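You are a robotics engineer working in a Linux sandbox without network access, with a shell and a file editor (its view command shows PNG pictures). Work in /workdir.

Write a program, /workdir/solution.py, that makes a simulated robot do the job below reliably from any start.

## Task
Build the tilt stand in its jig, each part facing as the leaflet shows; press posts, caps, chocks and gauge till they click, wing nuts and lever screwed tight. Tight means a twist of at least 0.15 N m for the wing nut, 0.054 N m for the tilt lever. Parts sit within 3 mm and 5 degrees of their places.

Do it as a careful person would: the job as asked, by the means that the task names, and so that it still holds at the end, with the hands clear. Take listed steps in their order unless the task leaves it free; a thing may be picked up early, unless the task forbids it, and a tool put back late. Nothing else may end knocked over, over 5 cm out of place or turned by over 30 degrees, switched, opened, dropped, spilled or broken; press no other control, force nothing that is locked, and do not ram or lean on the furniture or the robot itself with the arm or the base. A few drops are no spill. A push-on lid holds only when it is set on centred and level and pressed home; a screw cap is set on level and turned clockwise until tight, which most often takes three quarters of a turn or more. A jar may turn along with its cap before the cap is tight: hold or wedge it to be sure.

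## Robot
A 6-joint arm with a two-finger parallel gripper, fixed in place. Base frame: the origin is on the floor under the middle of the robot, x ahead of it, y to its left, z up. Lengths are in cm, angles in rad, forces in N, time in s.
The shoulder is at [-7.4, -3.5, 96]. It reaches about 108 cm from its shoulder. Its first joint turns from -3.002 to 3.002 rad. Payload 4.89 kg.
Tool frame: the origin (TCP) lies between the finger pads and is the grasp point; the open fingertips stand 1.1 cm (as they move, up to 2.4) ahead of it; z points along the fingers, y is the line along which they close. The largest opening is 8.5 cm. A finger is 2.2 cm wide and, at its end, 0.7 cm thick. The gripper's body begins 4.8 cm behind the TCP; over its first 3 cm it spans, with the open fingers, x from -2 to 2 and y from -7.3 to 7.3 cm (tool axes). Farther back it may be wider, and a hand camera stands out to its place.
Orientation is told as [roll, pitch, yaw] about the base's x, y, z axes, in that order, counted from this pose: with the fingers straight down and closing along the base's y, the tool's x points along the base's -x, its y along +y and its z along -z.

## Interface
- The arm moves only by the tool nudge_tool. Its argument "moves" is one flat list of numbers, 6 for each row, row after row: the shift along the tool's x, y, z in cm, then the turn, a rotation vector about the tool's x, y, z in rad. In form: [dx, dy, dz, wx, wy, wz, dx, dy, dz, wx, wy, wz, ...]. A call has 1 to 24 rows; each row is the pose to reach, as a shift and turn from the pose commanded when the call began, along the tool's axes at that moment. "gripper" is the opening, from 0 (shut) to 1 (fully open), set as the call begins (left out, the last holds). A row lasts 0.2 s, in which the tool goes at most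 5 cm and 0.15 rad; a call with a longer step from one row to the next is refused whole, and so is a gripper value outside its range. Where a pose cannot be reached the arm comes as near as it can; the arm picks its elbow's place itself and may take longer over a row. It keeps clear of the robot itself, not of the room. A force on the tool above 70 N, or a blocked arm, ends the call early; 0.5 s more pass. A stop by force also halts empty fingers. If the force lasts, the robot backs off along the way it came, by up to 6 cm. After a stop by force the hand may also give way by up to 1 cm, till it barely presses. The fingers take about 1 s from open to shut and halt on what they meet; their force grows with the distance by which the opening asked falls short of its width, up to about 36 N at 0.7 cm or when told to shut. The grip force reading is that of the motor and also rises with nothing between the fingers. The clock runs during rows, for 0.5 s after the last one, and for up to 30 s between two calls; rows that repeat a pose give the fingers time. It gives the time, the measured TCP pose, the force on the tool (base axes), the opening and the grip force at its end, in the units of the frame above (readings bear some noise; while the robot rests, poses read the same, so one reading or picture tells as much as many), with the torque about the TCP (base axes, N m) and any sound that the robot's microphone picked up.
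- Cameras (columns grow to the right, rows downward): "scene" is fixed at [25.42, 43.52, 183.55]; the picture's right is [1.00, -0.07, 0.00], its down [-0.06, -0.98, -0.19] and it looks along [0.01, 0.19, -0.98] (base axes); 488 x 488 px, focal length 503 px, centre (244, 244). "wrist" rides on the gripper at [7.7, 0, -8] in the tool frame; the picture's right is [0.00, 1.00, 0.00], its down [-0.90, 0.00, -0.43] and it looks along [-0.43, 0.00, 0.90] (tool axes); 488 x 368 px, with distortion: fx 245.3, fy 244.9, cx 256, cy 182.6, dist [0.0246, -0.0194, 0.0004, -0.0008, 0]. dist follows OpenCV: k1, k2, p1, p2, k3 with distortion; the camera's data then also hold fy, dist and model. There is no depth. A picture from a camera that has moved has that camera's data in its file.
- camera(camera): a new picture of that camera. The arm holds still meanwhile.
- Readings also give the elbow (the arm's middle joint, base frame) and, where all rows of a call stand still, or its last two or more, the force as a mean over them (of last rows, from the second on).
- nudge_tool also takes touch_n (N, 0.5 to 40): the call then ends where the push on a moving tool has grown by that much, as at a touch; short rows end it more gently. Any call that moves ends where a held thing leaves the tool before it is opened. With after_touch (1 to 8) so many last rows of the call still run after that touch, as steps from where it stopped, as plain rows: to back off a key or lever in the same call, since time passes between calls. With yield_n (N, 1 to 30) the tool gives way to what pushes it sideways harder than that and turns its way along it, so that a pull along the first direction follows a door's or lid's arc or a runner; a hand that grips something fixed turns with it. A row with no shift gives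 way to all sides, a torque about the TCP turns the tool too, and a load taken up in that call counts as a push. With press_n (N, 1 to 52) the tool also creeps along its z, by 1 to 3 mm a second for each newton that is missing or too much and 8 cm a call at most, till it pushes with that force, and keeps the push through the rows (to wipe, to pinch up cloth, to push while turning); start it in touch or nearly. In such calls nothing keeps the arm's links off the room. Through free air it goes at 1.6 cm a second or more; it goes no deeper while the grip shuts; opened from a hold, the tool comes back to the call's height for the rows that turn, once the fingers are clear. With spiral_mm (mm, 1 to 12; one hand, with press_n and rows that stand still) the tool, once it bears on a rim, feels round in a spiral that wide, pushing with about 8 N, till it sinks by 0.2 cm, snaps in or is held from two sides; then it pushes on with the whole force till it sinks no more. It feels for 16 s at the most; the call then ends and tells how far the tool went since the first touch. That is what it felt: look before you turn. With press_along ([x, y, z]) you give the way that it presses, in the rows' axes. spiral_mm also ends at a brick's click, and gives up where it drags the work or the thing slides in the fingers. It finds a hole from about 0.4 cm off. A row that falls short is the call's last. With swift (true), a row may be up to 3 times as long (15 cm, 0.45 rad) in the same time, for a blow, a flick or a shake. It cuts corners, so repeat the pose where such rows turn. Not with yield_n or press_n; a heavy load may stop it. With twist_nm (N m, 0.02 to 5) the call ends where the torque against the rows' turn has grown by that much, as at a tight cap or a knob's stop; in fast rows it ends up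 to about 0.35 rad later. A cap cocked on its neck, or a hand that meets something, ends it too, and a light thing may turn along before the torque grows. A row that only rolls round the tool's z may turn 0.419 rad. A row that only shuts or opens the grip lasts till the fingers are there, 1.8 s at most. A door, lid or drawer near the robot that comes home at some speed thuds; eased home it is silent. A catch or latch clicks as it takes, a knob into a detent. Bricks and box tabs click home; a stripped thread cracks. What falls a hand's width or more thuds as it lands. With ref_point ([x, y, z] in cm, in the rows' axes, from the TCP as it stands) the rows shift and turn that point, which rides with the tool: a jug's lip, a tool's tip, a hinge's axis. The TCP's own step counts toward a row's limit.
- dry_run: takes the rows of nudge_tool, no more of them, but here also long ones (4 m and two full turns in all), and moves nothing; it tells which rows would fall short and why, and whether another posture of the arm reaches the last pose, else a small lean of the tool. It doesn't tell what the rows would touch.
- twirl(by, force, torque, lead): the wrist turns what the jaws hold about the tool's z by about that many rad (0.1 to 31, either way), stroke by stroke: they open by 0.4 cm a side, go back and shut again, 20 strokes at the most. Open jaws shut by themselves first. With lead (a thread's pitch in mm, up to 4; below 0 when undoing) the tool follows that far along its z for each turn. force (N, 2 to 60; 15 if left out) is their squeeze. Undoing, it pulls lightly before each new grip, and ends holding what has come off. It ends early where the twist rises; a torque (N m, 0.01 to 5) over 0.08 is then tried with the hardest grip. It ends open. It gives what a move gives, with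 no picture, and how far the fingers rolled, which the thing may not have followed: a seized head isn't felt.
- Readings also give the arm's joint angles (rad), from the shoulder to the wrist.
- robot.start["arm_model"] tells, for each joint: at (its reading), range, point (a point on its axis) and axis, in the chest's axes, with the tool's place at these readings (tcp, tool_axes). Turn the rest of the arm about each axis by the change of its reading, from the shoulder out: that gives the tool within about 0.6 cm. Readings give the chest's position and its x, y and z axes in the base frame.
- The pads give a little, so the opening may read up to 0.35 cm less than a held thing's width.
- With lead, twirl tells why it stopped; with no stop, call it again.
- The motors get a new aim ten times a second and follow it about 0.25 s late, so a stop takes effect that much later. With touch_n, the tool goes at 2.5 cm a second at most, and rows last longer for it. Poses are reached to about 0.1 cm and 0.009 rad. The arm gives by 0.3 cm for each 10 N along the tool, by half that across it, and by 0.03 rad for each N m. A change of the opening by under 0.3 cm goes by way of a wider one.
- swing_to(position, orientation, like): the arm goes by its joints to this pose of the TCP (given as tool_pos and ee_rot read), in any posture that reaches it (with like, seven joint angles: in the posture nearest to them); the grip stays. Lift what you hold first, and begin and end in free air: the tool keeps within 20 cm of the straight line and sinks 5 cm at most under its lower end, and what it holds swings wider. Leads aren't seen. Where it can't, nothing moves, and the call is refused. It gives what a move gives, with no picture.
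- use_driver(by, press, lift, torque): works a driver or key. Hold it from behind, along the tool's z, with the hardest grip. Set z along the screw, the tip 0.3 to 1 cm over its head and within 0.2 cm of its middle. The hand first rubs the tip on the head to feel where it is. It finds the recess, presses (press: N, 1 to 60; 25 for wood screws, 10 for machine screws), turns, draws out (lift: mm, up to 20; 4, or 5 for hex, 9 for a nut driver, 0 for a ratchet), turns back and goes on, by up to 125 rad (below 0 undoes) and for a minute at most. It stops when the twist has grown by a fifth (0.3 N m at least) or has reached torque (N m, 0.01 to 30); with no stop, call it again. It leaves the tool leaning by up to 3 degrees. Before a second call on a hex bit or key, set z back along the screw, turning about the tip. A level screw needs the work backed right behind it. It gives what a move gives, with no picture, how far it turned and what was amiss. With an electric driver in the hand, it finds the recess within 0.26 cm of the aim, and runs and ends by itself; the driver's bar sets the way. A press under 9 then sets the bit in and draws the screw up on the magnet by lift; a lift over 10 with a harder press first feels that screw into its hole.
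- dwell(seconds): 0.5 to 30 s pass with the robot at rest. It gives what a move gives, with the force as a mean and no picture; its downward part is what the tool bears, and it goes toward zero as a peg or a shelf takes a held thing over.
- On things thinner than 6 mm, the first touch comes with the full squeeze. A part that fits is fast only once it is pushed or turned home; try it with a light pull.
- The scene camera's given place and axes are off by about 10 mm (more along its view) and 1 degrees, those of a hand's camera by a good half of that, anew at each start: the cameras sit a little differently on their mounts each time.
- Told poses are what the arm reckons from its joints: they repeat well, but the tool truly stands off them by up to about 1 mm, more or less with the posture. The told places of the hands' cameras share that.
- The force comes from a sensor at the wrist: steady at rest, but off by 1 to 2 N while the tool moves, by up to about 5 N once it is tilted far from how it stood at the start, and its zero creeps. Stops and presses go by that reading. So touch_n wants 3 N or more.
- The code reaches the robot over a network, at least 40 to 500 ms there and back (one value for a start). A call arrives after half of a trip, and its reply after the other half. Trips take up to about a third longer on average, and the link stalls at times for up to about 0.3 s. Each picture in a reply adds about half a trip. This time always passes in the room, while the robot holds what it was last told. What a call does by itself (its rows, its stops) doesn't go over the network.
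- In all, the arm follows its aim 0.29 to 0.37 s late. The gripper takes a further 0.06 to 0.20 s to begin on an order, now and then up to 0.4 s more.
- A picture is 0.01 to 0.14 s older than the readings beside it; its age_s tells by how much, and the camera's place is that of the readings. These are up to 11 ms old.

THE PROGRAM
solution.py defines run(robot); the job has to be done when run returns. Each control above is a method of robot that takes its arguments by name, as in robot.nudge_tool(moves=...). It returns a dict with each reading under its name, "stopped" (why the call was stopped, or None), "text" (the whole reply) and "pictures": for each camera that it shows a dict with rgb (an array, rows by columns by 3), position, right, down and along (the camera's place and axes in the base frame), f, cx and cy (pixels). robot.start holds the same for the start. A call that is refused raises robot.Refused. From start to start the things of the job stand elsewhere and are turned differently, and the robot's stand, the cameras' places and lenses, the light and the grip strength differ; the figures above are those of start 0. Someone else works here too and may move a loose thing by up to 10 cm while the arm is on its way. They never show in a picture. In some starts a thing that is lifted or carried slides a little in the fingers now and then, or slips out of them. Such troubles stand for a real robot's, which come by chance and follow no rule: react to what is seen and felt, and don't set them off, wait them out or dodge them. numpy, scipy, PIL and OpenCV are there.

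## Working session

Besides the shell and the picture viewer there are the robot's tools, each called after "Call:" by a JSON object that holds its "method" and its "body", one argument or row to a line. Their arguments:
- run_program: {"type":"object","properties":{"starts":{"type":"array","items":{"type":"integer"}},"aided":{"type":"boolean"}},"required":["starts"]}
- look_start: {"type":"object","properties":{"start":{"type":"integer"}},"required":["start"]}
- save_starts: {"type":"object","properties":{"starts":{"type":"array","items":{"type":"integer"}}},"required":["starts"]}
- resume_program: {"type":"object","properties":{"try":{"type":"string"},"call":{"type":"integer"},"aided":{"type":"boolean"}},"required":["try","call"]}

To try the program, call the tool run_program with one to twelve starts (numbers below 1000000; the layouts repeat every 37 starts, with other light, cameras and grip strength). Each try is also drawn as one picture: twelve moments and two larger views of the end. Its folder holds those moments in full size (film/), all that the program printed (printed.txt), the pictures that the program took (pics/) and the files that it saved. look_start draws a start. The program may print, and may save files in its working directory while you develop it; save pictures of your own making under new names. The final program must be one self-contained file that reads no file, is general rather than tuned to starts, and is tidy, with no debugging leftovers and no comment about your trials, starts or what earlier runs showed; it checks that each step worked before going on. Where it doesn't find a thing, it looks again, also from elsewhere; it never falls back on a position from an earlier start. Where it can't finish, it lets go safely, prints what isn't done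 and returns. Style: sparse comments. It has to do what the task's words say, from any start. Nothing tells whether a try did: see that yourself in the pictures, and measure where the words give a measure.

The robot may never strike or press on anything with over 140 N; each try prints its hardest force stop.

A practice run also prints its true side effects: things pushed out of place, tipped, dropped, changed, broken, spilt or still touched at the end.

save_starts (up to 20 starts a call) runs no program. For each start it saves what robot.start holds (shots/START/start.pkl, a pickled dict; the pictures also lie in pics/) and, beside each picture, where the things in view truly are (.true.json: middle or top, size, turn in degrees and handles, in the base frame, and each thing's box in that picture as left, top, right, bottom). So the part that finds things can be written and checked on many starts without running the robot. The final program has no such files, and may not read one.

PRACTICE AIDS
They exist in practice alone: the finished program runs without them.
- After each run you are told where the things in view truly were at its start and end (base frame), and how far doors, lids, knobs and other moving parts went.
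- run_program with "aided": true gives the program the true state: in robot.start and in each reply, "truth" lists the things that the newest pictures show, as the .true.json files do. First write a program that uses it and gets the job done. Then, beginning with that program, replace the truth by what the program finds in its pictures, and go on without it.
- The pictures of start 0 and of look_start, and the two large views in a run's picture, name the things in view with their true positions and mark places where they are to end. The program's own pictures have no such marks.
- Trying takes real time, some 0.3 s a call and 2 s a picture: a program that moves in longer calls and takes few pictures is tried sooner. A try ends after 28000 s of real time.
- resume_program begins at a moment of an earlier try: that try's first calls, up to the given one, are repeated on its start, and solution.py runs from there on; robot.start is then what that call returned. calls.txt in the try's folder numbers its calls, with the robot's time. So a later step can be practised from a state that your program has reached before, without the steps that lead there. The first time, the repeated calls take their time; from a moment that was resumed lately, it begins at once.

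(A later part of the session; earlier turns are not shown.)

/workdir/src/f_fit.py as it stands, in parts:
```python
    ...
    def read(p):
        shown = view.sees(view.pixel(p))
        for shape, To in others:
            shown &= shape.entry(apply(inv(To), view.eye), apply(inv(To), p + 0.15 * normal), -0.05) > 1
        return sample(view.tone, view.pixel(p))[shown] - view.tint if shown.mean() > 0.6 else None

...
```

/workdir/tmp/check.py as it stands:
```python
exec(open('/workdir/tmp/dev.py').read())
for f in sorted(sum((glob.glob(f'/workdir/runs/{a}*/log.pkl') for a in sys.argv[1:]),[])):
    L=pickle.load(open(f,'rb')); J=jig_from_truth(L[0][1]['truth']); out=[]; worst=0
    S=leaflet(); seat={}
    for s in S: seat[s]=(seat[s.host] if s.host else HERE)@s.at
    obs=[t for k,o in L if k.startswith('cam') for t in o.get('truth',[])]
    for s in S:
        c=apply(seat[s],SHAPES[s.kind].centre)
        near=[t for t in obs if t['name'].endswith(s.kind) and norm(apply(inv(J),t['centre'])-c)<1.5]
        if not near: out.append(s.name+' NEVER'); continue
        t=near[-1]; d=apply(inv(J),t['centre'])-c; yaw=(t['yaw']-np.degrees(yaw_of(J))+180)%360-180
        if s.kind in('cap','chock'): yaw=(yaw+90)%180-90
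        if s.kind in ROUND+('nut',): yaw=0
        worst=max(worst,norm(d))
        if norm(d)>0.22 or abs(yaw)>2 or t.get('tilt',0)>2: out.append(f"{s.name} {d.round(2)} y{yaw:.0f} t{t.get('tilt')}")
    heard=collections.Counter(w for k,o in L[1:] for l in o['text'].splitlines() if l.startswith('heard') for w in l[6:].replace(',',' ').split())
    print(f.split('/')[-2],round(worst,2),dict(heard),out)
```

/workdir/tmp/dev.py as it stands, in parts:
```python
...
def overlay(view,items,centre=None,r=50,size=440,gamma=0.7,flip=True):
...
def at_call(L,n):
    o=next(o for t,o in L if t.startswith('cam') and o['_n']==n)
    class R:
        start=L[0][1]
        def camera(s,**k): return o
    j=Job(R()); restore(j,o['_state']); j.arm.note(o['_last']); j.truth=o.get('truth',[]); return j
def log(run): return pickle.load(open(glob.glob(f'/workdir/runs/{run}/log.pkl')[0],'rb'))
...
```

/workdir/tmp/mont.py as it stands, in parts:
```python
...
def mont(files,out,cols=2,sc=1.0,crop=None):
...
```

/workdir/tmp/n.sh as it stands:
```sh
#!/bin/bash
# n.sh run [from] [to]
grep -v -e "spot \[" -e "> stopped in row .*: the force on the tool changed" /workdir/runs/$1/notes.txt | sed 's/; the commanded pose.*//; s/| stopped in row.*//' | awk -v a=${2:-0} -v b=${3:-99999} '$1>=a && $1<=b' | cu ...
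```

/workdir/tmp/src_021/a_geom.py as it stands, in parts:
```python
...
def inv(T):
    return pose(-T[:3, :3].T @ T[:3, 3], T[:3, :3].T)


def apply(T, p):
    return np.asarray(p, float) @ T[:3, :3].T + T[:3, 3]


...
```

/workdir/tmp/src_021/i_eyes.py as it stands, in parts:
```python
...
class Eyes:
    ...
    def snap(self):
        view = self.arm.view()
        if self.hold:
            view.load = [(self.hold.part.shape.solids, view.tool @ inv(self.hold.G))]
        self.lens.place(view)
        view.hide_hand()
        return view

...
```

Call:
{"method": "run_program", "body": {
  "starts": [100,101,102,103,104,105,106,107,108,109,110,111],
  "aided": true
}}

```text
start 100: the program ran to its end; ended at 1307 s after 771 calls; force stops 0; side effects: none; picture: runs/022_start100/film.png
truly, at the start (base frame, cm): bearing upright middle [0.1, 57.1, 78.0], turned 109.0 degrees; thick washer middle [13.2, 56.5, 76.8], turned 0.0 degrees; bearing upright middle [8.8, 79.7, 78.9], turned 164.0 degrees; thick washer middle [13.2, 62.7, 76.8], turned 0.0 degrees; tilt platform middle [60.3, 75.4, 78.0], turned 0.0 degrees; wing nut middle [28.0, 54.1, 76.7], turned -24.0 degrees; rest post middle [55.0, 57.5, 78.5], turned 0.0 degrees; wing nut middle [1.4, 69.3, 74.9], turned 145.0 degrees; rest post middle [60.0, 57.5, 78.5], turned 0.0 degrees; bearing cap middle [28.2, 77.3, 76.5], turned 41.0 degrees; wheel chock middle [46.8, 77.9, 76.6], turned -158.0 degrees; bearing cap middle [1.0, 75.7, 74.7], turned 160.0 degrees; wheel chock middle [35.1, 80.5, 76.6], turned 176.0 degrees; angle gauge middle [19.1, 79.1, 77.3], turned 61.0 degrees; tilt lever middle [51.3, 51.1, 77.4], turned -144.0 degrees
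truly, at the end (base frame, cm): bearing upright middle [47.8, 68.1, 79.8], turned 0.0 degrees; thick washer middle [30.3, 71.7, 77.6], turned -26.0 degrees; bearing upright middle [30.2, 68.1, 79.8], turned 0.0 degrees; thick washer middle [47.8, 71.7, 77.6], turned 61.0 degrees; tilt platform middle [39.8, 64.9, 82.5], turned 0.0 degrees; wing nut middle [30.2, 71.7, 78.7], turned 5.0 degrees; wing nut middle [47.8, 71.7, 78.7], turned -1.0 degrees; bearing cap middle [30.2, 66.5, 83.0], turned 180.0 degrees; wheel chock middle [44.3, 64.5, 83.5], turned 0.0 degrees; bearing cap middle [47.8, 66.5, 83.0], turned 0.0 degrees; wheel chock middle [33.7, 64.5, 83.5], turned 0.0 degrees; angle gauge middle [38.9, 59.3, 84.1], turned -1.0 degrees; tilt lever middle [49.7, 66.4, 85.8], turned 159.0 degrees; stand base middle [39.0, 66.5, 77.3], turned 0.0 degrees; blue project board middle [39.0, 69.0, 75.8], turned 0.0 degrees; tilt stand leaflet middle [38.1, 96.8, 87.3], turned -1.0 degrees
116 t188 INJECT washer [-19.004 -0.235 12.464]
120 t195 LOST washer 0 [-8.695 5.066 16.314]
440 t763 INJECT cap [-30.056 10.343 4.994]
444 t769 LOST cap 0 [-30.136 10.403 8.924]
551 t931 INJECT chock [-4.575 4.347 12.224]
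555 t937 LOST chock 0 [-5.004 -1.953 15.174]
608 t1022 INJECT chock [5.546 -0.871 12.244]
612 t1028 LOST chock 0 [5.316 -2.241 15.014]
681 t1142 INJECT gauge [-15.396 8.275 14.904]
685 t1148 LOST gauge 0 [-8.725 1.866 18.904]
The tilt stand is built.
cpu 62 real 1827

start 101: the program ran to its end; ended at 1485 s after 757 calls; force stops 0; side effects: none; picture: runs/022_start101/film.png
truly, at the start (base frame, cm): bearing upright middle [48.7, 48.8, 78.9], turned 51.0 degrees; thick washer middle [42.2, 30.6, 76.8], turned -45.0 degrees; bearing upright middle [69.6, 40.4, 78.9], turned -143.0 degrees; thick washer middle [46.6, 35.0, 76.8], turned -45.0 degrees; tilt platform middle [88.9, 10.7, 78.0], turned -45.0 degrees; wing nut middle [43.0, 21.5, 74.9], turned 2.0 degrees; rest post middle [72.5, 1.8, 78.5], turned -45.0 degrees; wing nut middle [46.6, 43.8, 76.7], turned -106.0 degrees; rest post middle [76.0, -1.8, 78.5], turned -45.0 degrees; bearing cap middle [58.3, 48.6, 76.5], turned -67.0 degrees; wheel chock middle [78.6, 25.2, 76.6], turned 150.0 degrees; bearing cap middle [52.6, 12.6, 74.7], turned -92.0 degrees; wheel chock middle [36.8, 42.4, 74.8], turned 166.0 degrees; angle gauge middle [56.0, 44.1, 77.3], turned 133.0 degrees; tilt lever middle [58.7, 10.5, 79.2], turned -78.0 degrees; stand base middle [67.5, 19.4, 77.3], turned -45.0 degrees
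truly, at the end (base frame, cm): bearing upright middle [74.9, 14.4, 79.8], turned -45.0 degrees; thick washer middle [77.4, 17.0, 77.6], turned -33.0 degrees; bearing upright middle [62.5, 26.8, 79.8], turned -45.0 degrees; thick washer middle [65.0, 29.3, 77.6], turned -7.0 degrees; tilt platform middle [67.0, 17.8, 82.5], turned -45.0 degrees; wing nut middle [77.5, 16.9, 78.7], turned 130.0 degrees; wing nut middle [65.0, 29.4, 78.7], turned 137.0 degrees; bearing cap middle [61.3, 25.7, 83.0], turned -46.0 degrees; wheel chock middle [62.4, 21.8, 83.5], turned 135.0 degrees; bearing cap middle [73.8, 13.2, 83.0], turned -45.0 degrees; wheel chock middle [69.9, 14.3, 83.5], turned -45.0 degrees; angle gauge middle [62.4, 14.4, 84.1], turned -46.0 degrees; tilt lever middle [75.1, 11.9, 85.8], turned 88.0 degrees; stand base middle [67.5, 19.5, 77.3], turned -45.0 degrees; blue project board middle [69.3, 21.2, 75.8], turned -45.0 degrees; tilt stand leaflet middle [91.4, 42.7, 87.3], turned -37.0 degrees
130 t249 INJECT washer [-4.907 -0.881 12.424]
134 t256 LOST washer 0 [5.576 3.694 16.254]
161 t301 pick failed [-0.005 0.048 -0.12 0.001 0.005 0] [-0.099 -0.141 -0.41]
188 t348 pick failed [0.041 0.053 -0.132 -0.001 0.001 -0.006] [-0.021 -0.304 -0.05]
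415 t835 INJECT platform [5.097 7.442 14.604]
419 t842 LOST platform 0 [1.256 5.373 18.584]
500 t991 INJECT cap [-13.849 3.785 11.954]
504 t998 LOST cap 0 [-11.481 1.74 15.914]
605 t1185 INJECT chock [-5.261 -1.927 14.774]
609 t1192 LOST chock 0 [-5.247 -1.814 15.174]
The tilt stand is built.
cpu 61 real 1984

start 102: the program ran to its end; ended at 1116 s after 656 calls; force stops 0; side effects: none; picture: runs/022_start102/film.png
truly, at the start (base frame, cm): bearing upright middle [60.8, 16.4, 78.9], turned 74.0 degrees; thick washer middle [38.7, 41.2, 76.8], turned -45.0 degrees; bearing upright middle [27.1, 49.8, 77.1], turned -35.0 degrees; thick washer middle [43.1, 45.6, 76.8], turned -45.0 degrees; tilt platform middle [85.3, 21.3, 78.0], turned -45.0 degrees; wing nut middle [59.0, 46.8, 76.7], turned -145.0 degrees; rest post middle [68.9, 12.4, 78.5], turned -45.0 degrees; wing nut middle [50.1, 47.4, 76.7], turned -111.0 degrees; rest post middle [72.5, 8.8, 78.5], turned -45.0 degrees; bearing cap middle [49.7, 36.8, 76.5], turned 91.0 degrees; wheel chock middle [40.4, 58.2, 74.8], turned -151.0 degrees; bearing cap middle [64.5, 46.4, 76.5], turned -33.0 degrees; wheel chock middle [61.2, 66.2, 74.8], turned -136.0 degrees; angle gauge middle [44.1, 61.2, 75.5], turned -166.0 degrees; tilt lever middle [73.8, 18.5, 79.2], turned 137.0 degrees
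truly, at the end (base frame, cm): bearing upright middle [58.9, 37.4, 79.8], turned -45.0 degrees; thick washer middle [73.9, 27.5, 77.6], turned -172.0 degrees; bearing upright middle [71.4, 24.9, 79.8], turned -45.0 degrees; thick washer middle [61.5, 40.0, 77.6], turned -172.0 degrees; tilt platform middle [63.5, 28.3, 82.5], turned -45.0 degrees; wing nut middle [61.5, 39.9, 78.7], turned -29.0 degrees; wing nut middle [73.9, 27.5, 78.7], turned 138.0 degrees; bearing cap middle [70.2, 23.8, 83.0], turned -45.0 degrees; wheel chock middle [58.9, 32.4, 83.5], turned -46.0 degrees; bearing cap middle [57.8, 36.3, 83.0], turned 134.0 degrees; wheel chock middle [66.4, 24.8, 83.5], turned 135.0 degrees; angle gauge middle [58.9, 24.9, 84.1], turned -46.0 degrees; tilt lever middle [71.6, 22.4, 85.8], turned -57.0 degrees; stand base middle [64.0, 30.0, 77.3], turned -45.0 degrees; blue project board middle [65.8, 31.8, 75.8], turned -45.0 degrees; tilt stand leaflet middle [86.9, 52.8, 87.3], turned -53.0 degrees
346 t623 INJECT platform [-0.104 4.98 11.653]
350 t629 LOST platform 0 [-0.203 5.135 15.533]
403 t700 INJECT cap [-9.812 -0.967 12.033]
407 t707 LOST cap 0 [-8.674 -0.055 14.633]
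515 t873 INJECT chock [-28.078 13.987 4.703]
519 t879 LOST chock 0 [-28.177 13.987 8.633]
The tilt stand is built.
cpu 52 real 1622

start 103: the program ran to its end; ended at 1487 s after 774 calls; force stops 0; side effects: none; picture: runs/022_start103/film.png
truly, at the start (base frame, cm): bearing upright middle [28.1, 57.2, 77.1], turned 77.0 degrees; thick washer middle [38.7, 48.3, 76.8], turned -45.0 degrees; bearing upright middle [43.9, 72.3, 74.8], turned -39.0 degrees; thick washer middle [43.1, 52.7, 76.8], turned -45.0 degrees; tilt platform middle [86.4, 25.5, 78.0], turned -35.0 degrees; wing nut middle [48.4, 35.1, 76.7], turned -30.0 degrees; rest post middle [68.9, 19.4, 78.5], turned -45.0 degrees; wing nut middle [48.3, 54.9, 76.7], turned 137.0 degrees; rest post middle [72.5, 15.9, 78.5], turned -45.0 degrees; bearing cap middle [59.8, 56.2, 76.5], turned -165.0 degrees; wheel chock middle [75.8, 48.1, 76.6], turned -32.0 degrees; bearing cap middle [78.4, 40.9, 76.5], turned 148.0 degrees; wheel chock middle [37.8, 64.6, 74.8], turned -38.0 degrees; angle gauge middle [55.0, 69.7, 77.3], turned -148.0 degrees; tilt lever middle [76.9, 2.1, 77.4], turned 35.0 degrees; stand base middle [64.0, 37.1, 77.3], turned -45.0 degrees
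truly, at the end (base frame, cm): bearing upright middle [58.8, 44.5, 79.8], turned -45.0 degrees; thick washer middle [61.4, 47.0, 77.6], turned -78.0 degrees; bearing upright middle [71.3, 32.0, 79.8], turned -45.0 degrees; thick washer middle [73.9, 34.6, 77.6], turned -97.0 degrees; tilt platform middle [63.4, 35.4, 82.5], turned -45.0 degrees; wing nut middle [73.8, 34.6, 78.7], turned -37.0 degrees; wing nut middle [61.4, 47.0, 78.7], turned 158.0 degrees; rest post middle [63.4, 30.3, 79.4], turned -105.0 degrees; bearing cap middle [70.1, 30.9, 83.0], turned 135.0 degrees; wheel chock middle [58.8, 39.4, 83.5], turned -45.0 degrees; bearing cap middle [57.7, 43.3, 83.0], turned -45.0 degrees; wheel chock middle [66.3, 31.9, 83.5], turned -45.0 degrees; angle gauge middle [58.9, 32.0, 84.1], turned -45.0 degrees; tilt lever middle [71.5, 29.5, 85.8], turned -128.0 degrees; stand base middle [63.9, 37.1, 77.3], turned -45.0 degrees; blue project board middle [65.8, 38.9, 75.8], turned -45.0 degrees
125 t238 INJECT washer [-8.839 5.268 6.084]
129 t244 LOST washer 0 [-8.924 5.268 10.094]
142 t266 NO PLAN washer [-8.777 5.143 1.816]
148 t277 NO PLAN washer [-8.776 5.146 1.797]
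154 t288 NO PLAN washer [-8.796 5.141 1.828]
381 t768 INJECT post [-4.554 -5.155 8.444]
385 t775 LOST post 0 [-4.526 -5.112 12.474]
465 t910 INJECT platform [16.885 11.858 14.464]
469 t917 LOST platform 0 [12.848 10.31 18.504]
523 t1014 INJECT cap [-12.636 5.063 11.904]
527 t1021 LOST cap 0 [-11.901 4.087 15.874]
552 t1065 INJECT cap [0.24 7.149 14.474]
556 t1072 LOST cap 0 [-1.584 5.721 18.544]
The tilt stand is built.
cpu 58 real 2010

start 104: the program ran to its end; ended at 1258 s after 749 calls; force stops 0; side effects: none; picture: runs/022_start104/film.png
truly, at the start (base frame, cm): bearing upright middle [39.2, 48.2, 78.9], turned -111.0 degrees; thick washer middle [13.2, 51.5, 76.8], turned 0.0 degrees; bearing upright middle [7.4, 74.3, 78.9], turned 79.0 degrees; thick washer middle [13.2, 57.7, 76.8], turned 0.0 degrees; tilt platform middle [60.3, 70.4, 78.0], turned 0.0 degrees; wing nut middle [5.2, 60.5, 76.7], turned 118.0 degrees; rest post middle [55.0, 52.5, 78.5], turned 0.0 degrees; wing nut middle [10.0, 81.3, 75.1], turned -60.0 degrees; rest post middle [60.0, 52.5, 78.5], turned 0.0 degrees; bearing cap middle [12.8, 62.7, 76.5], turned 143.0 degrees; wheel chock middle [35.6, 77.4, 76.6], turned 89.0 degrees; bearing cap middle [24.9, 73.2, 76.5], turned -42.0 degrees; wheel chock middle [43.5, 75.0, 76.6], turned -59.0 degrees; angle gauge middle [23.8, 49.0, 77.3], turned -175.0 degrees; tilt lever middle [71.6, 49.7, 79.2], turned -18.0 degrees
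truly, at the end (base frame, cm): bearing upright middle [30.2, 63.1, 79.8], turned 0.0 degrees; thick washer middle [47.8, 66.8, 77.6], turned 23.0 degrees; bearing upright middle [47.8, 63.1, 79.8], turned 0.0 degrees; thick washer middle [30.2, 66.7, 77.6], turned 23.0 degrees; tilt platform middle [39.8, 59.9, 82.5], turned 0.0 degrees; wing nut middle [47.8, 66.7, 78.7], turned 161.0 degrees; wing nut middle [30.2, 66.7, 78.7], turned 10.0 degrees; bearing cap middle [47.8, 61.5, 83.0], turned 0.0 degrees; wheel chock middle [33.7, 59.5, 83.5], turned 180.0 degrees; bearing cap middle [30.2, 61.5, 83.0], turned -1.0 degrees; wheel chock middle [44.3, 59.5, 83.5], turned 0.0 degrees; angle gauge middle [39.0, 54.3, 84.1], turned 0.0 degrees; tilt lever middle [49.7, 61.5, 85.8], turned -125.0 degrees; stand base middle [39.0, 61.5, 77.3], turned 0.0 degrees; blue project board middle [39.0, 64.0, 75.8], turned 0.0 degrees; tilt stand leaflet middle [37.4, 92.4, 87.3], turned -4.0 degrees
312 t562 INJECT post [-4.568 -5.066 8.504]
316 t568 LOST post 0 [-4.568 -5.026 12.574]
367 t645 INJECT post [10.751 -6.685 8.324]
371 t651 LOST post 0 [4.732 -5.201 12.484]
498 t856 INJECT platform [4.529 7.509 14.654]
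502 t862 LOST platform 0 [0.718 5.461 18.714]
688 t1141 INJECT lever [17.533 -3.569 16.634]
692 t1147 LOST lever 0 [14.874 -2.087 20.584]
The tilt stand is built.
cpu 67 real 1799

start 105: the program ran to its end; ended at 1320 s after 706 calls; force stops 0; side effects: none; picture: runs/022_start105/film.png
truly, at the start (base frame, cm): bearing upright middle [25.8, 65.7, 78.9], turned 2.0 degrees; thick washer middle [13.2, 56.5, 76.8], turned 0.0 degrees; bearing upright middle [13.7, 71.7, 78.9], turned 6.0 degrees; thick washer middle [13.2, 62.7, 76.8], turned 0.0 degrees; tilt platform middle [60.3, 75.4, 78.0], turned 0.0 degrees; wing nut middle [5.7, 68.3, 76.7], turned 117.0 degrees; rest post middle [55.0, 57.5, 78.5], turned 0.0 degrees; wing nut middle [38.6, 51.8, 75.4], turned -94.0 degrees; rest post middle [60.0, 57.5, 78.5], turned 0.0 degrees; bearing cap middle [44.2, 77.7, 76.5], turned 21.0 degrees; wheel chock middle [1.1, 63.5, 74.8], turned -140.0 degrees; bearing cap middle [9.3, 55.2, 76.5], turned -45.0 degrees; wheel chock middle [10.9, 81.4, 76.6], turned -85.0 degrees; angle gauge middle [12.2, 87.1, 75.5], turned -13.0 degrees; tilt lever middle [71.1, 55.4, 79.2], turned -47.0 degrees
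truly, at the end (base frame, cm): bearing upright middle [30.2, 68.1, 79.8], turned 0.0 degrees; thick washer middle [47.8, 71.7, 77.6], turned -9.0 degrees; bearing upright middle [47.8, 68.0, 79.8], turned 0.0 degrees; thick washer middle [30.1, 71.7, 77.6], turned -53.0 degrees; tilt platform middle [39.8, 64.8, 82.5], turned 0.0 degrees; wing nut middle [30.2, 71.7, 78.7], turned 8.0 degrees; wing nut middle [47.8, 71.7, 78.7], turned -23.0 degrees; bearing cap middle [30.2, 66.5, 83.0], turned -1.0 degrees; wheel chock middle [44.3, 64.4, 83.5], turned 180.0 degrees; bearing cap middle [47.8, 66.4, 83.0], turned 179.0 degrees; wheel chock middle [33.7, 64.5, 83.5], turned 179.0 degrees; angle gauge middle [38.9, 59.2, 84.1], turned -1.0 degrees; tilt lever middle [49.7, 66.4, 85.8], turned -101.0 degrees; stand base middle [39.0, 66.5, 77.3], turned 0.0 degrees; blue project board middle [39.0, 69.0, 75.8], turned 0.0 degrees; tilt stand leaflet middle [46.1, 99.8, 87.3], turned 4.0 degrees
92 t169 INJECT washer [-12.217 3.324 12.544]
96 t176 LOST washer 0 [-8.768 5.046 10.224]
118 t214 INJECT washer [-8.918 5.186 12.444]
122 t220 LOST washer 0 [-8.988 5.166 10.024]
135 t242 NO PLAN washer [-8.851 5.201 1.825]
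141 t252 NO PLAN washer [-8.835 5.205 1.84]
306 t580 INJECT nut [-9.767 -12.555 3.714]
310 t587 LOST nut 0 [-12.927 -11.657 7.864]
434 t835 INJECT post [4.568 -5.136 8.494]
438 t841 LOST post 0 [4.628 -4.996 12.614]
489 t929 INJECT platform [-1.298 4.791 11.794]
493 t936 LOST platform 0 [-1.268 4.641 15.784]
The tilt stand is built.
cpu 57 real 1789

start 106: the program ran to its end; ended at 468 s after 313 calls; force stops 0; side effects: none; picture: runs/022_start106/film.png
truly, at the start (base frame, cm): bearing upright middle [11.7, 87.0, 78.9], turned -171.0 degrees; thick washer middle [13.2, 61.5, 76.8], turned 0.0 degrees; bearing upright middle [18.5, 66.6, 78.9], turned 0.0 degrees; thick washer middle [13.2, 67.7, 76.8], turned 0.0 degrees; tilt platform middle [60.3, 80.4, 78.0], turned 0.0 degrees; wing nut middle [30.8, 56.7, 75.2], turned 125.0 degrees; rest post middle [55.0, 62.5, 78.5], turned 0.0 degrees; wing nut middle [9.1, 72.7, 76.7], turned -177.0 degrees; rest post middle [60.0, 62.5, 78.5], turned 0.0 degrees; bearing cap middle [4.9, 55.5, 74.7], turned 118.0 degrees; wheel chock middle [38.0, 58.9, 76.6], turned 92.0 degrees; bearing cap middle [34.2, 84.0, 76.5], turned 179.0 degrees; wheel chock middle [18.4, 74.9, 76.6], turned -135.0 degrees; angle gauge middle [2.6, 70.4, 75.5], turned -24.0 degrees; tilt lever middle [70.5, 58.2, 79.2], turned -65.0 degrees
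truly, at the end (base frame, cm): bearing upright middle [30.2, 73.1, 79.8], turned -1.0 degrees; thick washer middle [28.4, 69.4, 76.8], turned 61.0 degrees; bearing upright middle [47.8, 73.1, 79.8], turned 0.0 degrees; thick washer middle [30.2, 76.7, 77.6], turned 51.0 degrees; tilt platform middle [60.3, 80.4, 78.0], turned 0.0 degrees; wing nut middle [31.0, 56.7, 75.1], turned 122.0 degrees; rest post middle [55.0, 62.5, 78.5], turned 0.0 degrees; wing nut middle [9.1, 72.7, 76.7], turned -177.0 degrees; rest post middle [60.0, 62.5, 78.5], turned 0.0 degrees; bearing cap middle [4.9, 55.5, 74.7], turned 118.0 degrees; wheel chock middle [38.0, 58.9, 76.6], turned 92.0 degrees; bearing cap middle [34.2, 84.0, 76.5], turned 179.0 degrees; wheel chock middle [18.4, 74.9, 76.6], turned -135.0 degrees; angle gauge middle [2.6, 70.4, 75.5], turned -24.0 degrees; tilt lever middle [70.5, 58.2, 79.2], turned -65.0 degrees; stand base middle [39.0, 71.5, 77.3], turned 0.0 degrees
45 t79 INJECT upright [-14.593 -3.271 10.735]
49 t85 LOST upright 0 [-8.815 -0.036 14.225]
157 t248 INJECT washer [-11.652 -3.708 12.475]
161 t254 LOST washer 0 [-6.914 -1.635 16.475]
168 t262 HUNT washer 0 5
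192 t297 HUNT washer 12 6
240 t367 HUNT washer 24 12
Stopped: no washer is found. Not done: right washer, left wing nut, right wing nut, left post, right post, platform, left cap, right cap, left chock, right chock, gauge, lever
cpu 73 real 668

start 107: the program ran to its end; ended at 1198 s after 691 calls; force stops 0; side effects: ts chock1 on the floor; picture: runs/022_start107/film.png
truly, at the start (base frame, cm): bearing upright middle [27.7, 47.8, 78.1], turned -126.0 degrees; thick washer middle [31.6, 34.2, 76.8], turned -45.0 degrees; bearing upright middle [46.7, 55.3, 78.9], turned 91.0 degrees; thick washer middle [36.0, 38.5, 76.8], turned -45.0 degrees; tilt platform middle [78.3, 14.2, 78.0], turned -45.0 degrees; wing nut middle [33.2, 28.9, 76.7], turned -7.0 degrees; rest post middle [61.9, 5.3, 78.5], turned -45.0 degrees; wing nut middle [36.1, 25.0, 76.7], turned -80.0 degrees; rest post middle [65.4, 1.8, 78.5], turned -45.0 degrees; bearing cap middle [45.0, 31.4, 76.5], turned -77.0 degrees; wheel chock middle [58.8, 36.8, 76.6], turned 141.0 degrees; bearing cap middle [66.0, 29.8, 76.5], turned 15.0 degrees; wheel chock middle [39.0, 19.5, 74.8], turned -152.0 degrees; angle gauge middle [22.1, 41.9, 75.0], turned -94.0 degrees; tilt lever middle [55.9, 8.2, 79.2], turned -110.0 degrees; stand base middle [56.9, 23.0, 77.3], turned -45.0 degrees
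truly, at the end (base frame, cm): bearing upright middle [64.2, 17.9, 79.8], turned -45.0 degrees; thick washer middle [54.3, 32.9, 77.6], turned -52.0 degrees; bearing upright middle [51.8, 30.3, 79.8], turned -45.0 degrees; tilt platform middle [56.3, 21.3, 82.5], turned -45.0 degrees; wing nut middle [66.8, 20.4, 78.7], turned -49.0 degrees; rest post middle [50.1, 22.5, 79.4], turned -74.0 degrees; wing nut middle [54.4, 32.9, 78.7], turned 147.0 degrees; rest post middle [56.4, 16.1, 79.4], turned -73.0 degrees; bearing cap middle [50.7, 29.2, 83.0], turned -45.0 degrees; wheel chock middle [51.7, 25.3, 83.5], turned 135.0 degrees; bearing cap middle [63.1, 16.8, 83.0], turned -45.0 degrees; wheel chock middle [47.0, 15.2, 0.8], turned 118.0 degrees; angle gauge middle [22.1, 41.9, 75.0], turned -94.0 degrees; tilt lever middle [55.9, 8.2, 79.2], turned -110.0 degrees
50 t92 INJECT upright [-10.919 1.813 10.824]
54 t99 LOST upright 0 [-8.748 0.194 14.334]
103 t178 INJECT upright [-12.312 -1.545 17.034]
107 t185 LOST upright 0 [-1.691 -1.052 20.954]
196 t330 INJECT washer [-19.008 -0.165 12.584]
200 t336 LOST washer 0 [-8.811 5.236 16.594]
335 t600 INJECT nut [-7.611 -4.721 10.594]
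339 t606 LOST nut 0 [2.424 1.069 14.534]
607 t1084 INJECT chock [-13.523 -12.738 5.704]
611 t1091 LOST chock 0 [-15.715 -10.503 9.684]
618 t1101 HUNT chock 0 0
618 t1101 HUNT chock 12 0
642 t1132 HUNT chock 24 0
Stopped: no chock is found. Not done: right chock, gauge, lever
cpu 55 real 1636

start 108: the program ran to its end; ended at 543 s after 344 calls; force stops 0; side effects: none; picture: runs/022_start108/film.png
truly, at the start (base frame, cm): bearing upright middle [69.2, 39.2, 78.9], turned -153.0 degrees; thick washer middle [35.1, 37.7, 76.8], turned -45.0 degrees; bearing upright middle [46.4, 61.5, 78.9], turned 30.0 degrees; thick washer middle [39.5, 42.1, 76.8], turned -45.0 degrees; tilt platform middle [81.8, 17.7, 78.0], turned -45.0 degrees; wing nut middle [54.1, 18.2, 76.7], turned 123.0 degrees; rest post middle [65.4, 8.8, 78.5], turned -45.0 degrees; wing nut middle [39.5, 26.5, 75.1], turned -166.0 degrees; rest post middle [68.9, 5.3, 78.5], turned -45.0 degrees; bearing cap middle [24.9, 40.9, 74.7], turned 21.0 degrees; wheel chock middle [52.0, 45.3, 76.6], turned 56.0 degrees; bearing cap middle [33.1, 49.5, 74.7], turned 142.0 degrees; wheel chock middle [29.7, 38.3, 76.6], turned 90.0 degrees; angle gauge middle [38.0, 57.3, 75.5], turned 134.0 degrees; tilt lever middle [79.6, -5.5, 77.4], turned -67.0 degrees; stand base middle [60.5, 26.5, 77.3], turned -45.0 degrees
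truly, at the end (base frame, cm): bearing upright middle [67.8, 21.4, 79.8], turned -45.0 degrees; thick washer middle [50.5, 31.9, 76.8], turned -77.0 degrees; bearing upright middle [55.4, 33.9, 79.8], turned -45.0 degrees; thick washer middle [57.9, 36.5, 77.6], turned -91.0 degrees; tilt platform middle [81.8, 17.7, 78.0], turned -45.0 degrees; wing nut middle [54.1, 18.2, 76.7], turned 123.0 degrees; rest post middle [65.4, 8.8, 78.5], turned -45.0 degrees; wing nut middle [39.5, 26.5, 75.1], turned -166.0 degrees; rest post middle [68.9, 5.3, 78.5], turned -45.0 degrees; bearing cap middle [24.9, 40.9, 74.7], turned 21.0 degrees; wheel chock middle [52.0, 45.3, 76.6], turned 56.0 degrees; bearing cap middle [33.1, 49.5, 74.7], turned 142.0 degrees; wheel chock middle [29.7, 38.3, 76.6], turned 90.0 degrees; angle gauge middle [38.0, 57.3, 75.5], turned 134.0 degrees; tilt lever middle [79.6, -5.5, 77.4], turned -67.0 degrees
49 t84 INJECT upright [-8.5 1.054 10.664]
53 t90 LOST upright 0 [-8.791 -0.155 14.064]
188 t302 INJECT washer [-11.636 -3.815 12.424]
192 t308 LOST washer 0 [-6.975 -1.832 16.554]
199 t318 HUNT washer 0 4
223 t358 HUNT washer 12 9
271 t432 HUNT washer 24 14
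Stopped: no washer is found. Not done: right washer, left wing nut, right wing nut, left post, right post, platform, left cap, right cap, left chock, right chock, gauge, lever
cpu 66 real 735

start 109: the program ran to its end; ended at 1389 s after 761 calls; force stops 0; side effects: none; picture: runs/022_start109/film.png
truly, at the start (base frame, cm): bearing upright middle [13.5, 51.6, 78.9], turned 0.0 degrees; thick washer middle [3.2, 46.5, 76.8], turned 0.0 degrees; bearing upright middle [-10.0, 53.3, 78.0], turned 95.0 degrees; thick washer middle [3.2, 52.7, 76.8], turned 0.0 degrees; tilt platform middle [50.3, 65.4, 78.0], turned 0.0 degrees; wing nut middle [4.6, 55.7, 76.7], turned 7.0 degrees; rest post middle [45.0, 47.5, 78.5], turned 0.0 degrees; wing nut middle [-6.1, 58.6, 74.9], turned 83.0 degrees; rest post middle [50.0, 47.5, 78.5], turned 0.0 degrees; bearing cap middle [18.4, 71.7, 76.5], turned -11.0 degrees; wheel chock middle [23.1, 71.5, 76.6], turned -166.0 degrees; bearing cap middle [-2.5, 71.0, 76.5], turned 120.0 degrees; wheel chock middle [19.0, 41.2, 74.8], turned 64.0 degrees; angle gauge middle [4.9, 78.2, 75.5], turned 70.0 degrees; tilt lever middle [47.8, 40.5, 77.4], turned 0.0 degrees
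truly, at the end (base frame, cm): bearing upright middle [20.2, 58.1, 79.8], turned 0.0 degrees; bearing upright middle [37.8, 58.1, 79.8], turned 0.0 degrees; thick washer middle [20.2, 61.7, 77.6], turned -27.0 degrees; tilt platform middle [29.8, 54.9, 82.5], turned 0.0 degrees; wing nut middle [20.2, 61.6, 78.7], turned 12.0 degrees; rest post middle [24.5, 51.2, 79.4], turned 134.0 degrees; wing nut middle [37.8, 61.6, 78.7], turned 179.0 degrees; bearing cap middle [37.8, 56.5, 83.0], turned 0.0 degrees; wheel chock middle [20.0, 59.0, 79.2], turned 17.0 degrees; bearing cap middle [20.2, 56.5, 83.0], turned 0.0 degrees; wheel chock middle [23.7, 54.5, 83.5], turned 0.0 degrees; angle gauge middle [4.9, 78.2, 75.5], turned 70.0 degrees; tilt lever middle [47.8, 40.5, 77.4], turned 0.0 degrees
310 t636 INJECT post [-4.619 -5.095 8.354]
314 t642 LOST post 0 [-4.659 -5.045 12.294]
389 t778 INJECT platform [10.316 10.14 14.564]
393 t785 LOST platform 0 [6.415 8.201 18.584]
449 t878 INJECT cap [-9.675 7.576 11.974]
453 t886 LOST cap 0 [-8.757 -0.014 14.574]
558 t1071 INJECT chock [-5.347 1.355 12.254]
562 t1078 LOST chock 0 [-5.278 -2.015 15.234]
569 t1089 HUNT chock 0 0
569 t1089 HUNT chock 12 0
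593 t1124 HUNT chock 24 0
688 t1281 HUNT chock 0 0
688 t1281 HUNT chock 12 0
712 t1313 HUNT chock 24 0
Stopped: no chock is found. Not done: right chock, gauge, lever
cpu 60 real 1856

start 110: the program ran to its end; ended at 782 s after 518 calls; force stops 0; side effects: none; picture: runs/022_start110/film.png
truly, at the start (base frame, cm): bearing upright middle [30.8, 44.3, 77.1], turned 112.0 degrees; thick washer middle [35.1, 30.6, 76.8], turned -45.0 degrees; bearing upright middle [52.7, 53.4, 78.9], turned -1.0 degrees; thick washer middle [39.5, 35.0, 76.8], turned -45.0 degrees; tilt platform middle [81.8, 10.7, 78.0], turned -45.0 degrees; wing nut middle [52.5, 32.8, 76.7], turned -47.0 degrees; rest post middle [65.4, 1.8, 78.5], turned -45.0 degrees; wing nut middle [66.0, 38.8, 76.7], turned -53.0 degrees; rest post middle [68.9, -1.8, 78.5], turned -45.0 degrees; bearing cap middle [42.6, 46.2, 76.5], turned 126.0 degrees; wheel chock middle [70.1, 34.4, 76.6], turned 56.0 degrees; bearing cap middle [38.4, 20.9, 75.8], turned 164.0 degrees; wheel chock middle [26.5, 37.8, 74.8], turned -51.0 degrees; angle gauge middle [68.7, 27.4, 77.3], turned -79.0 degrees; tilt lever middle [69.8, 3.2, 79.2], turned -70.0 degrees
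truly, at the end (base frame, cm): bearing upright middle [67.8, 14.3, 79.8], turned -45.0 degrees; thick washer middle [57.9, 29.3, 77.6], turned -52.0 degrees; bearing upright middle [55.4, 26.8, 79.8], turned -45.0 degrees; thick washer middle [56.9, 30.7, 76.8], turned 24.0 degrees; tilt platform middle [81.8, 10.7, 78.0], turned -45.0 degrees; wing nut middle [52.5, 32.8, 76.7], turned -47.0 degrees; rest post middle [65.4, 1.8, 78.5], turned -45.0 degrees; wing nut middle [66.0, 38.8, 76.7], turned -53.0 degrees; rest post middle [68.9, -1.8, 78.5], turned -45.0 degrees; bearing cap middle [42.6, 46.2, 76.5], turned 126.0 degrees; wheel chock middle [70.1, 34.4, 76.6], turned 56.0 degrees; bearing cap middle [38.4, 20.9, 75.8], turned 165.0 degrees; wheel chock middle [26.5, 37.8, 74.8], turned -51.0 degrees; angle gauge middle [68.7, 27.4, 77.3], turned -79.0 degrees; tilt lever middle [69.8, 3.2, 79.2], turned -70.0 degrees; tilt stand leaflet middle [84.6, 38.9, 87.3], turned -44.0 degrees
108 t185 INJECT washer [-15.647 1.575 12.403]
112 t191 LOST washer 0 [-8.874 5.127 13.193]
119 t201 HUNT washer 0 7
143 t239 HUNT washer 12 7
195 t311 LOST washer 0 [-8.811 5.276 5.373]
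202 t321 HUNT washer 0 8
226 t355 HUNT washer 12 11
274 t422 HUNT washer 24 15
373 t570 HUNT washer 0 23
397 t608 HUNT washer 12 27
445 t678 HUNT washer 24 31
Stopped: no washer is found. Not done: right washer, left wing nut, right wing nut, left post, right post, platform, left cap, right cap, left chock, right chock, gauge, lever
cpu 99 real 991

start 111: the program ran to its end; ended at 1500 s after 832 calls; force stops 0; side effects: none; picture: runs/022_start111/film.png
truly, at the start (base frame, cm): bearing upright middle [9.0, 56.0, 77.1], turned 94.0 degrees; thick washer middle [3.2, 61.5, 76.8], turned 0.0 degrees; bearing upright middle [-9.0, 75.6, 78.0], turned -127.0 degrees; thick washer middle [3.2, 67.7, 76.8], turned 0.0 degrees; tilt platform middle [50.3, 80.4, 78.0], turned 0.0 degrees; wing nut middle [16.6, 84.6, 76.7], turned -55.0 degrees; rest post middle [45.0, 62.5, 78.5], turned 0.0 degrees; wing nut middle [16.5, 56.1, 74.6], turned 4.0 degrees; rest post middle [50.0, 62.5, 78.5], turned 0.0 degrees; bearing cap middle [8.6, 72.4, 76.5], turned -124.0 degrees; wheel chock middle [-9.8, 81.1, 74.8], turned 106.0 degrees; bearing cap middle [-9.8, 67.3, 74.7], turned -166.0 degrees; wheel chock middle [5.3, 80.8, 76.6], turned -10.0 degrees; angle gauge middle [24.3, 56.5, 75.5], turned 172.0 degrees; tilt lever middle [66.4, 70.0, 74.9], turned 118.0 degrees
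truly, at the end (base frame, cm): bearing upright middle [20.2, 73.1, 79.8], turned -1.0 degrees; thick washer middle [20.3, 76.7, 77.6], turned 52.0 degrees; bearing upright middle [37.8, 73.1, 79.8], turned 0.0 degrees; thick washer middle [37.8, 76.7, 77.6], turned -178.0 degrees; tilt platform middle [29.8, 69.9, 82.5], turned 0.0 degrees; wing nut middle [20.2, 76.7, 78.7], turned -164.0 degrees; wing nut middle [37.8, 76.6, 78.7], turned 163.0 degrees; bearing cap middle [20.2, 71.5, 83.0], turned -1.0 degrees; wheel chock middle [34.3, 69.5, 83.5], turned 0.0 degrees; bearing cap middle [37.8, 71.5, 83.0], turned 180.0 degrees; wheel chock middle [23.7, 69.5, 83.5], turned 0.0 degrees; angle gauge middle [29.0, 64.3, 84.1], turned 0.0 degrees; tilt lever middle [39.7, 71.4, 85.8], turned 88.0 degrees; stand base middle [29.0, 71.5, 77.3], turned 0.0 degrees; blue project board middle [29.0, 74.0, 75.8], turned 0.0 degrees; tilt stand leaflet middle [26.4, 104.6, 87.3], turned -3.0 degrees
104 t190 INJECT washer [-19.274 -0.272 12.463]
108 t196 LOST washer 0 [-15.283 1.577 16.353]
278 t515 INJECT nut [-16.728 -11.112 4.853]
282 t522 LOST nut 0 [-17.357 -10.332 8.843]
412 t789 INJECT post [-3.405 -5.428 10.123]
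416 t796 LOST post 0 [-4.555 -5.157 12.423]
629 t1137 INJECT chock [-29.55 8.252 5.923]
633 t1144 LOST chock 0 [-28.12 7.872 8.543]
720 t1282 LOST lever 0 [34.486 -0.532 15.643]
727 t1292 HUNT lever 0 2
The tilt stand is built.
cpu 87 real 2151
```

```bash
cd /workdir; python3 tmp/check.py 022; grep -v "> " runs/022_start106/notes.txt | awk '$1>=150' | cut -c1-130 | head -70
```

```text
022_start100 0.15 {'thud': 2, 'snap': 7} []
022_start101 0.19 {'snap': 7, 'thud': 1} []
022_start102 0.19 {'snap': 7} []
022_start103 0.19 {'snap': 7, 'thud': 2} []
022_start104 0.11 {'snap': 7} []
022_start105 0.16 {'thud': 1, 'snap': 7} []
022_start106 0.05 {'thud': 1} ['right washer NEVER', 'left wing nut NEVER', 'right wing nut NEVER', 'left post NEVER', 'right post NEVER', 'platform NEVER', 'left cap NEVER', 'right cap NEVER', 'left chock NEVER', 'right chock NEVER', 'gauge NEVER', 'lever NEVER']
022_start107 0.14 {'thud': 2, 'snap': 5} ['right chock NEVER', 'gauge NEVER', 'lever NEVER']
022_start108 0.09 {'thud': 1} ['right washer NEVER', 'left wing nut NEVER', 'right wing nut NEVER', 'left post NEVER', 'right post NEVER', 'platform NEVER', 'left cap NEVER', 'right cap NEVER', 'left chock NEVER', 'right chock NEVER', 'gauge NEVER', 'lever NEVER']
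022_start109 0.15 {'snap': 5} ['right chock NEVER', 'gauge NEVER', 'lever NEVER']
022_start110 0.12 {'thud': 1} ['right washer NEVER', 'left wing nut NEVER', 'right wing nut NEVER', 'left post NEVER', 'right post NEVER', 'platform NEVER', 'left cap NEVER', 'right cap NEVER', 'left chock NEVER', 'right chock NEVER', 'gauge NEVER', 'lever NEVER']
022_start111 0.15 {'thud': 1, 'snap': 7} []
155 t243 grip washer 1.8 1.63 0.046 -0.067 [0.08 -0.26 -0.06]
157 t248 INJECT washer [-11.652 -3.708 12.475]
161 t254 LOST washer 0 [-6.914 -1.635 16.475]
168 t262 spot [-12 -17.25] None -99 0
168 t262 spot [-7.25 -18.25] None -99 0
168 t262 spot [-4 -12] washer 25 0.6
168 t262 spot [-20.5 -17.25] None -99 0
168 t262 spot [-2.75 -17.75] washer 17 0.51
168 t262 spot [24.25 -16] None -99 0
168 t262 spot [3.25 -12.25] washer 23 0.53
168 t262 spot [30.5 -16.25] None -99 0
168 t262 spot [-24.5 -17.25] None -99 0
168 t262 HUNT washer 0 5
174 t271 spot [10.75 -18.5] None -99 0
174 t271 spot [-4 -12.25] washer 16 0.46
174 t271 spot [-6.25 16] None -99 0
174 t271 spot [-6 19.75] None -99 0
174 t271 spot [-16.25 -17.75] washer 10 0.42
174 t271 spot [2.75 -12.25] washer 20 0.48
180 t280 spot [16.5 -18.5] None -99 0
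180 t280 spot [3.75 -12.5] washer 21 0.48
180 t280 spot [13.5 -18.5] washer 8 0.38
180 t280 spot [-9.5 -17.5] washer 12 0.51
180 t280 spot [36.5 -16.5] None -99 0
180 t280 spot [-5 -18.25] washer 16 0.51
186 t288 spot [17.25 -18.5] None -99 0
186 t288 spot [3 -12.25] washer 25 0.56
186 t288 spot [36.5 -16.5] None -99 0
186 t288 spot [-9.25 -17.5] washer 16 0.49
186 t288 spot [-3.75 -12.75] washer 15 0.46
186 t288 spot [-4.75 -18] washer 19 0.49
192 t297 spot [16.25 -18.5] None -99 0
192 t297 spot [3.75 -12.25] washer 24 0.5
192 t297 spot [13 -18.5] washer 14 0.43
192 t297 spot [37 -16.5] None -99 0
192 t297 spot [-9.5 -17.5] washer 24 0.51
192 t297 spot [-3.75 -12.5] washer 16 0.47
192 t297 spot [-5 -18.5] washer 16 0.45
192 t297 HUNT washer 12 6
216 t325 spot [-32.25 -17.25] washer 15 0.48
216 t325 spot [-34.5 1] washer 15 0.44
216 t325 spot [-33.75 -8.25] washer 12 0.41
216 t325 spot [-37.5 -17.25] washer 9 0.55
216 t325 spot [-16.5 -7.75] washer -9 0.21
216 t325 spot [-3.75 -12.25] washer 30 0.52
216 t325 spot [28 -8] washer 8 0.39
216 t325 spot [22.75 31.75] washer 8 0.54
216 t325 spot [-4.75 -17.75] washer 10 0.43
216 t325 spot [-10.5 -17.25] washer 12 0.45
216 t325 spot [2.25 -12] washer 33 0.53
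222 t339 spot [16.5 -18.5] None -99 0
222 t339 spot [3.75 -12.5] washer 25 0.51
222 t339 spot [13 -18.5] washer 10 0.41
222 t339 spot [36.5 -16.5] None -99 0
222 t339 spot [-9.5 -17.5] washer 26 0.53
222 t339 spot [-3.75 -12.75] washer 16 0.45
222 t339 spot [-4.75 -18] washer 10 0.51
228 t348 spot [17.25 -18.5] None -99 0
228 t348 spot [3 -12.25] washer 24 0.5
228 t348 spot [-9.25 -17.5] washer 23 0.5
228 t348 spot [36.75 -16.5] None -99 0
228 t348 spot [-3.75 -12.75] washer 17 0.48
228 t348 spot [-4.5 -18.5] washer 18 0.47
234 t358 spot [16.25 -18.5] None -99 0
234 t358 spot [3.75 -12.5] washer 24 0.53
234 t358 spot [36.75 -16.5] None -99 0
234 t358 spot [-9.75 -17.5] washer 26 0.53
234 t358 spot [-5 -18.5] washer 15 0.44
240 t367 spot [17.25 -18.5] None -99 0
240 t367 spot [3.25 -12.25] washer 18 0.45
```

```bash
cd /workdir && W=170 tmp/n.sh 022_start110 100 300; cat tmp/mont.py
```

```text
106 t181 grip washer 1.8 1.75 0.014 0.017 [0.007 -0.573 0.39]
108 t185 INJECT washer [-15.647 1.575 12.403]
109 t187    > heard: thud
112 t191 LOST washer 0 [-8.874 5.127 13.193]
119 t201 HUNT washer 0 7
143 t239 HUNT washer 12 7
173 t277 inspect washer 65 0.81 inf [-11.089 2.137 1.009] 0.149
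173 t277 plan True 1.8 3 3 value -4.182 slant 0.018 0.131 G [-0.087 0 2.55] to [-8.85 5.2 2.22] 0
175 t280 last look [0.022 0.039 0.002 0 0.001 -0] 30 42
186 t295 grip washer 1.8 1.78 0.083 0.124 [-0.473 -0.927 4.77]
189 t302 feel 20 0.62 [0.023 -0 0.004 0.001 0.004 -0]
189 t302 host [0.015 0.041 0.014 0 0 0.001] 167 209
191 t305    > stopped in row 2: the held thing left the tool
194 t309 down 0 0.723 0.73 [-0.707 -0.566 -0.1] [-0.002 -0.002]
195 t311 LOST washer 0 [-8.811 5.276 5.373]
202 t321 HUNT washer 0 8
226 t355 HUNT washer 12 11
274 t422 HUNT washer 24 15
import sys,cv2,numpy as np
def mont(files,out,cols=2,sc=1.0,crop=None):
    ims=[]
    for f in files:
        im=cv2.imread(f) if isinstance(f,str) else f
        if crop: im=im[crop[1]:crop[3],crop[0]:crop[2]]
        ims.append(cv2.resize(im,None,fx=sc,fy=sc,interpolation=cv2.INTER_CUBIC))
    h=max(i.shape[0] for i in ims); w=max(i.shape[1] for i in ims)
    ims=[cv2.copyMakeBorder(i,0,h-i.shape[0],0,w-i.shape[1],0) for i in ims]
    while len(ims)%cols: ims.append(np.zeros_like(ims[0]))
    cv2.imwrite(out,np.vstack([np.hstack(ims[i:i+cols]) for i in range(0,len(ims),cols)]))
if __name__=='__main__':
    mont(sys.argv[4:],sys.argv[1],int(sys.argv[2]),float(sys.argv[3]))
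```

```bash
cd /workdir && cat > tmp/v_lost.py <<'E'
exec(open('/workdir/tmp/dev.py').read())
# v_lost.py run:call:x,y,z ... -> the three pictures from that call on, round that point
ims=[]
for a in sys.argv[1:]:
    run,n,p=a.split(':'); L=log(run); n=int(n); p=np.array(eval(p),float)
    calls=[o['_n'] for t,o in L if t.startswith('cam') and o['_n']>=n][:3]
    for c in calls:
        j=at_call(L,c); v=j.snap()
        ims.append(overlay(v,[],p,r=60,size=400))
mont(ims,'/workdir/tmp/o.png',3)
E
python3 - <<'E'
exec(open('/workdir/tmp/dev.py').read())
for r,k in (('022_start106','washer'),('022_start108','washer'),('022_start110','washer'),('022_start109','chock')):
    L=log(r); o=[o for t,o in L if t.startswith('cam')][-1]; J=o['_state']['frame']
    seen={}
    for t,o in L:
        for x in o.get('truth',[]):
            if k in x['name']: seen[tuple(np.round(apply(inv(J),x['centre']),1))]=(o.get('_n'),x.get('tilt'))
    print(r,[(list(map(float,a)),b) for a,b in seen.items()][-5:])
E
```

```text
022_start106 [([-8.8, 5.2, 1.7], (313, 0)), ([-25.8, -10.0, 1.0], (154, 0)), ([-25.8, -10.0, 3.4], (156, 0)), ([-11.7, -3.7, 10.5], (157, 1)), ([-10.6, -2.1, 0.9], (313, 180))]
022_start108 [([-8.8, 5.2, 1.8], (344, 0)), ([-25.8, -10.0, 1.1], (186, 0)), ([-25.8, -10.1, 3.5], (187, 0)), ([-11.7, -3.9, 10.6], (188, 1)), ([-10.8, -3.3, 1.0], (344, 7))]
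022_start110 [([-8.8, 5.2, 3.4], (369, 3)), ([-8.8, 5.3, 3.4], (367, 3)), ([-8.9, 5.2, 3.4], (368, 3)), ([-8.9, 5.3, 2.3], (370, 3)), ([-8.8, 5.2, 1.8], (518, 0))]
022_start109 [([-5.2, -2.0, 8.5], (681, 1)), ([-5.3, -2.1, 8.5], (682, 1)), ([-5.3, -2.0, 8.6], (683, 1)), ([-5.3, -2.1, 8.6], (684, 1)), ([-5.3, -2.0, 7.6], (761, 0))]
```

```bash
cd /workdir && python3 tmp/v_lost.py "022_start106:162:(-10.6,-2.1,0.9)" "022_start108:193:(-10.8,-3.3,1)" "022_start110:196:(-10.5,5.4,1)" "022_start109:563:(-9,2.5,3.4)"; W=170 tmp/n.sh 022_start110 300 400;  W=170 tmp/n.sh 022_start109 555 700
```

```text
352 t538 inspect washer 68 0.79 inf [-25.813 -9.976 1.038] 0.054
352 t538 plan True 1.8 3 3 value -1.893 slant 0.054 0 G [0 0 1.999] to [-8.85 5.2 2.22] 0
354 t543 last look [0.002 0.024 0.002 0 0.001 -0] 40 52
362 t554 grip washer 1.8 1.65 0.018 -0.007 [0.205 -0.898 0.51]
365 t559 feel 21 0.66 [0.028 0.019 0.029 0.001 0.003 0]
365 t559 host [0.005 -0.004 0.017 -0 0.001 -0] 145 220
370 t567 down 0 -0.035 0.73 [-0.919 -0.495 0.1] [0.041 0.014]
373 t570 SITS left washer [-0.002 0.014 0.017 -0 -0 -0] 33 51
373 t570 HUNT washer 0 23
397 t608 HUNT washer 12 27
556 t1066 grip chock 1.6 1.59 0.015 -0.045 [0.26 -0.08 0.99]
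558 t1071 INJECT chock [-5.347 1.355 12.254]
562 t1078 LOST chock 0 [-5.278 -2.015 15.234]
569 t1089 HUNT chock 0 0
569 t1089 HUNT chock 12 0
593 t1124 HUNT chock 24 0
647 t1206 inspect chock 125 0.75 inf [-10.006 -15.28 -1.002] 1.571
647 t1206 plan False 3.5 4.7 4.7 value -2.288 slant 0.262 1.089 G [1.904 -0 2.188] to [-18 -9.809 0.175] 0.22
649 t1211 last look [0.009 -0.039 0.042 0.003 -0.002 0] 80 100
654 t1220 grip chock 3.5 3.48 0.016 -0.001 [-0.07 -0.33 1.55]
657 t1226 feel 73 0.89 [0.038 0.002 -0.145 -0.001 -0.005 -0]
659 t1231 set down -0.063 [1.6 -1.2 1.5]
667 t1244 inspect chock 162 0.86 inf [-18.045 -9.96 0.872] 0
667 t1244 plan True 1.6 2.8 2.8 value -0.186 slant 0 0.004 G [0 -0 2.775] to [-5.213 -1.966 6.827] 0.004
669 t1249 last look [0.022 -0.033 0.004 0.002 -0 0.001] 74 94
677 t1262 grip chock 1.6 1.59 -0.024 -0.085 [0.58 -0.33 0.66]
680 t1268 feel 42 0.67 [0.014 -0.008 -0.071 0.003 0.001 0]
680 t1268 host [-0.044 -0.064 -0.019 -0.002 -0 0.002] 236 312
685 t1278    > heard: snap 
685 t1278 down 0 -0.068 0.65 [0.2 -0.3 1.6] [0.004 0]
688 t1281 SITS left chock [-0.041 -0.091 -0.053 0.003 -0.001 0] 68 95
688 t1281 HUNT chock 0 0
688 t1281 HUNT chock 12 0
```

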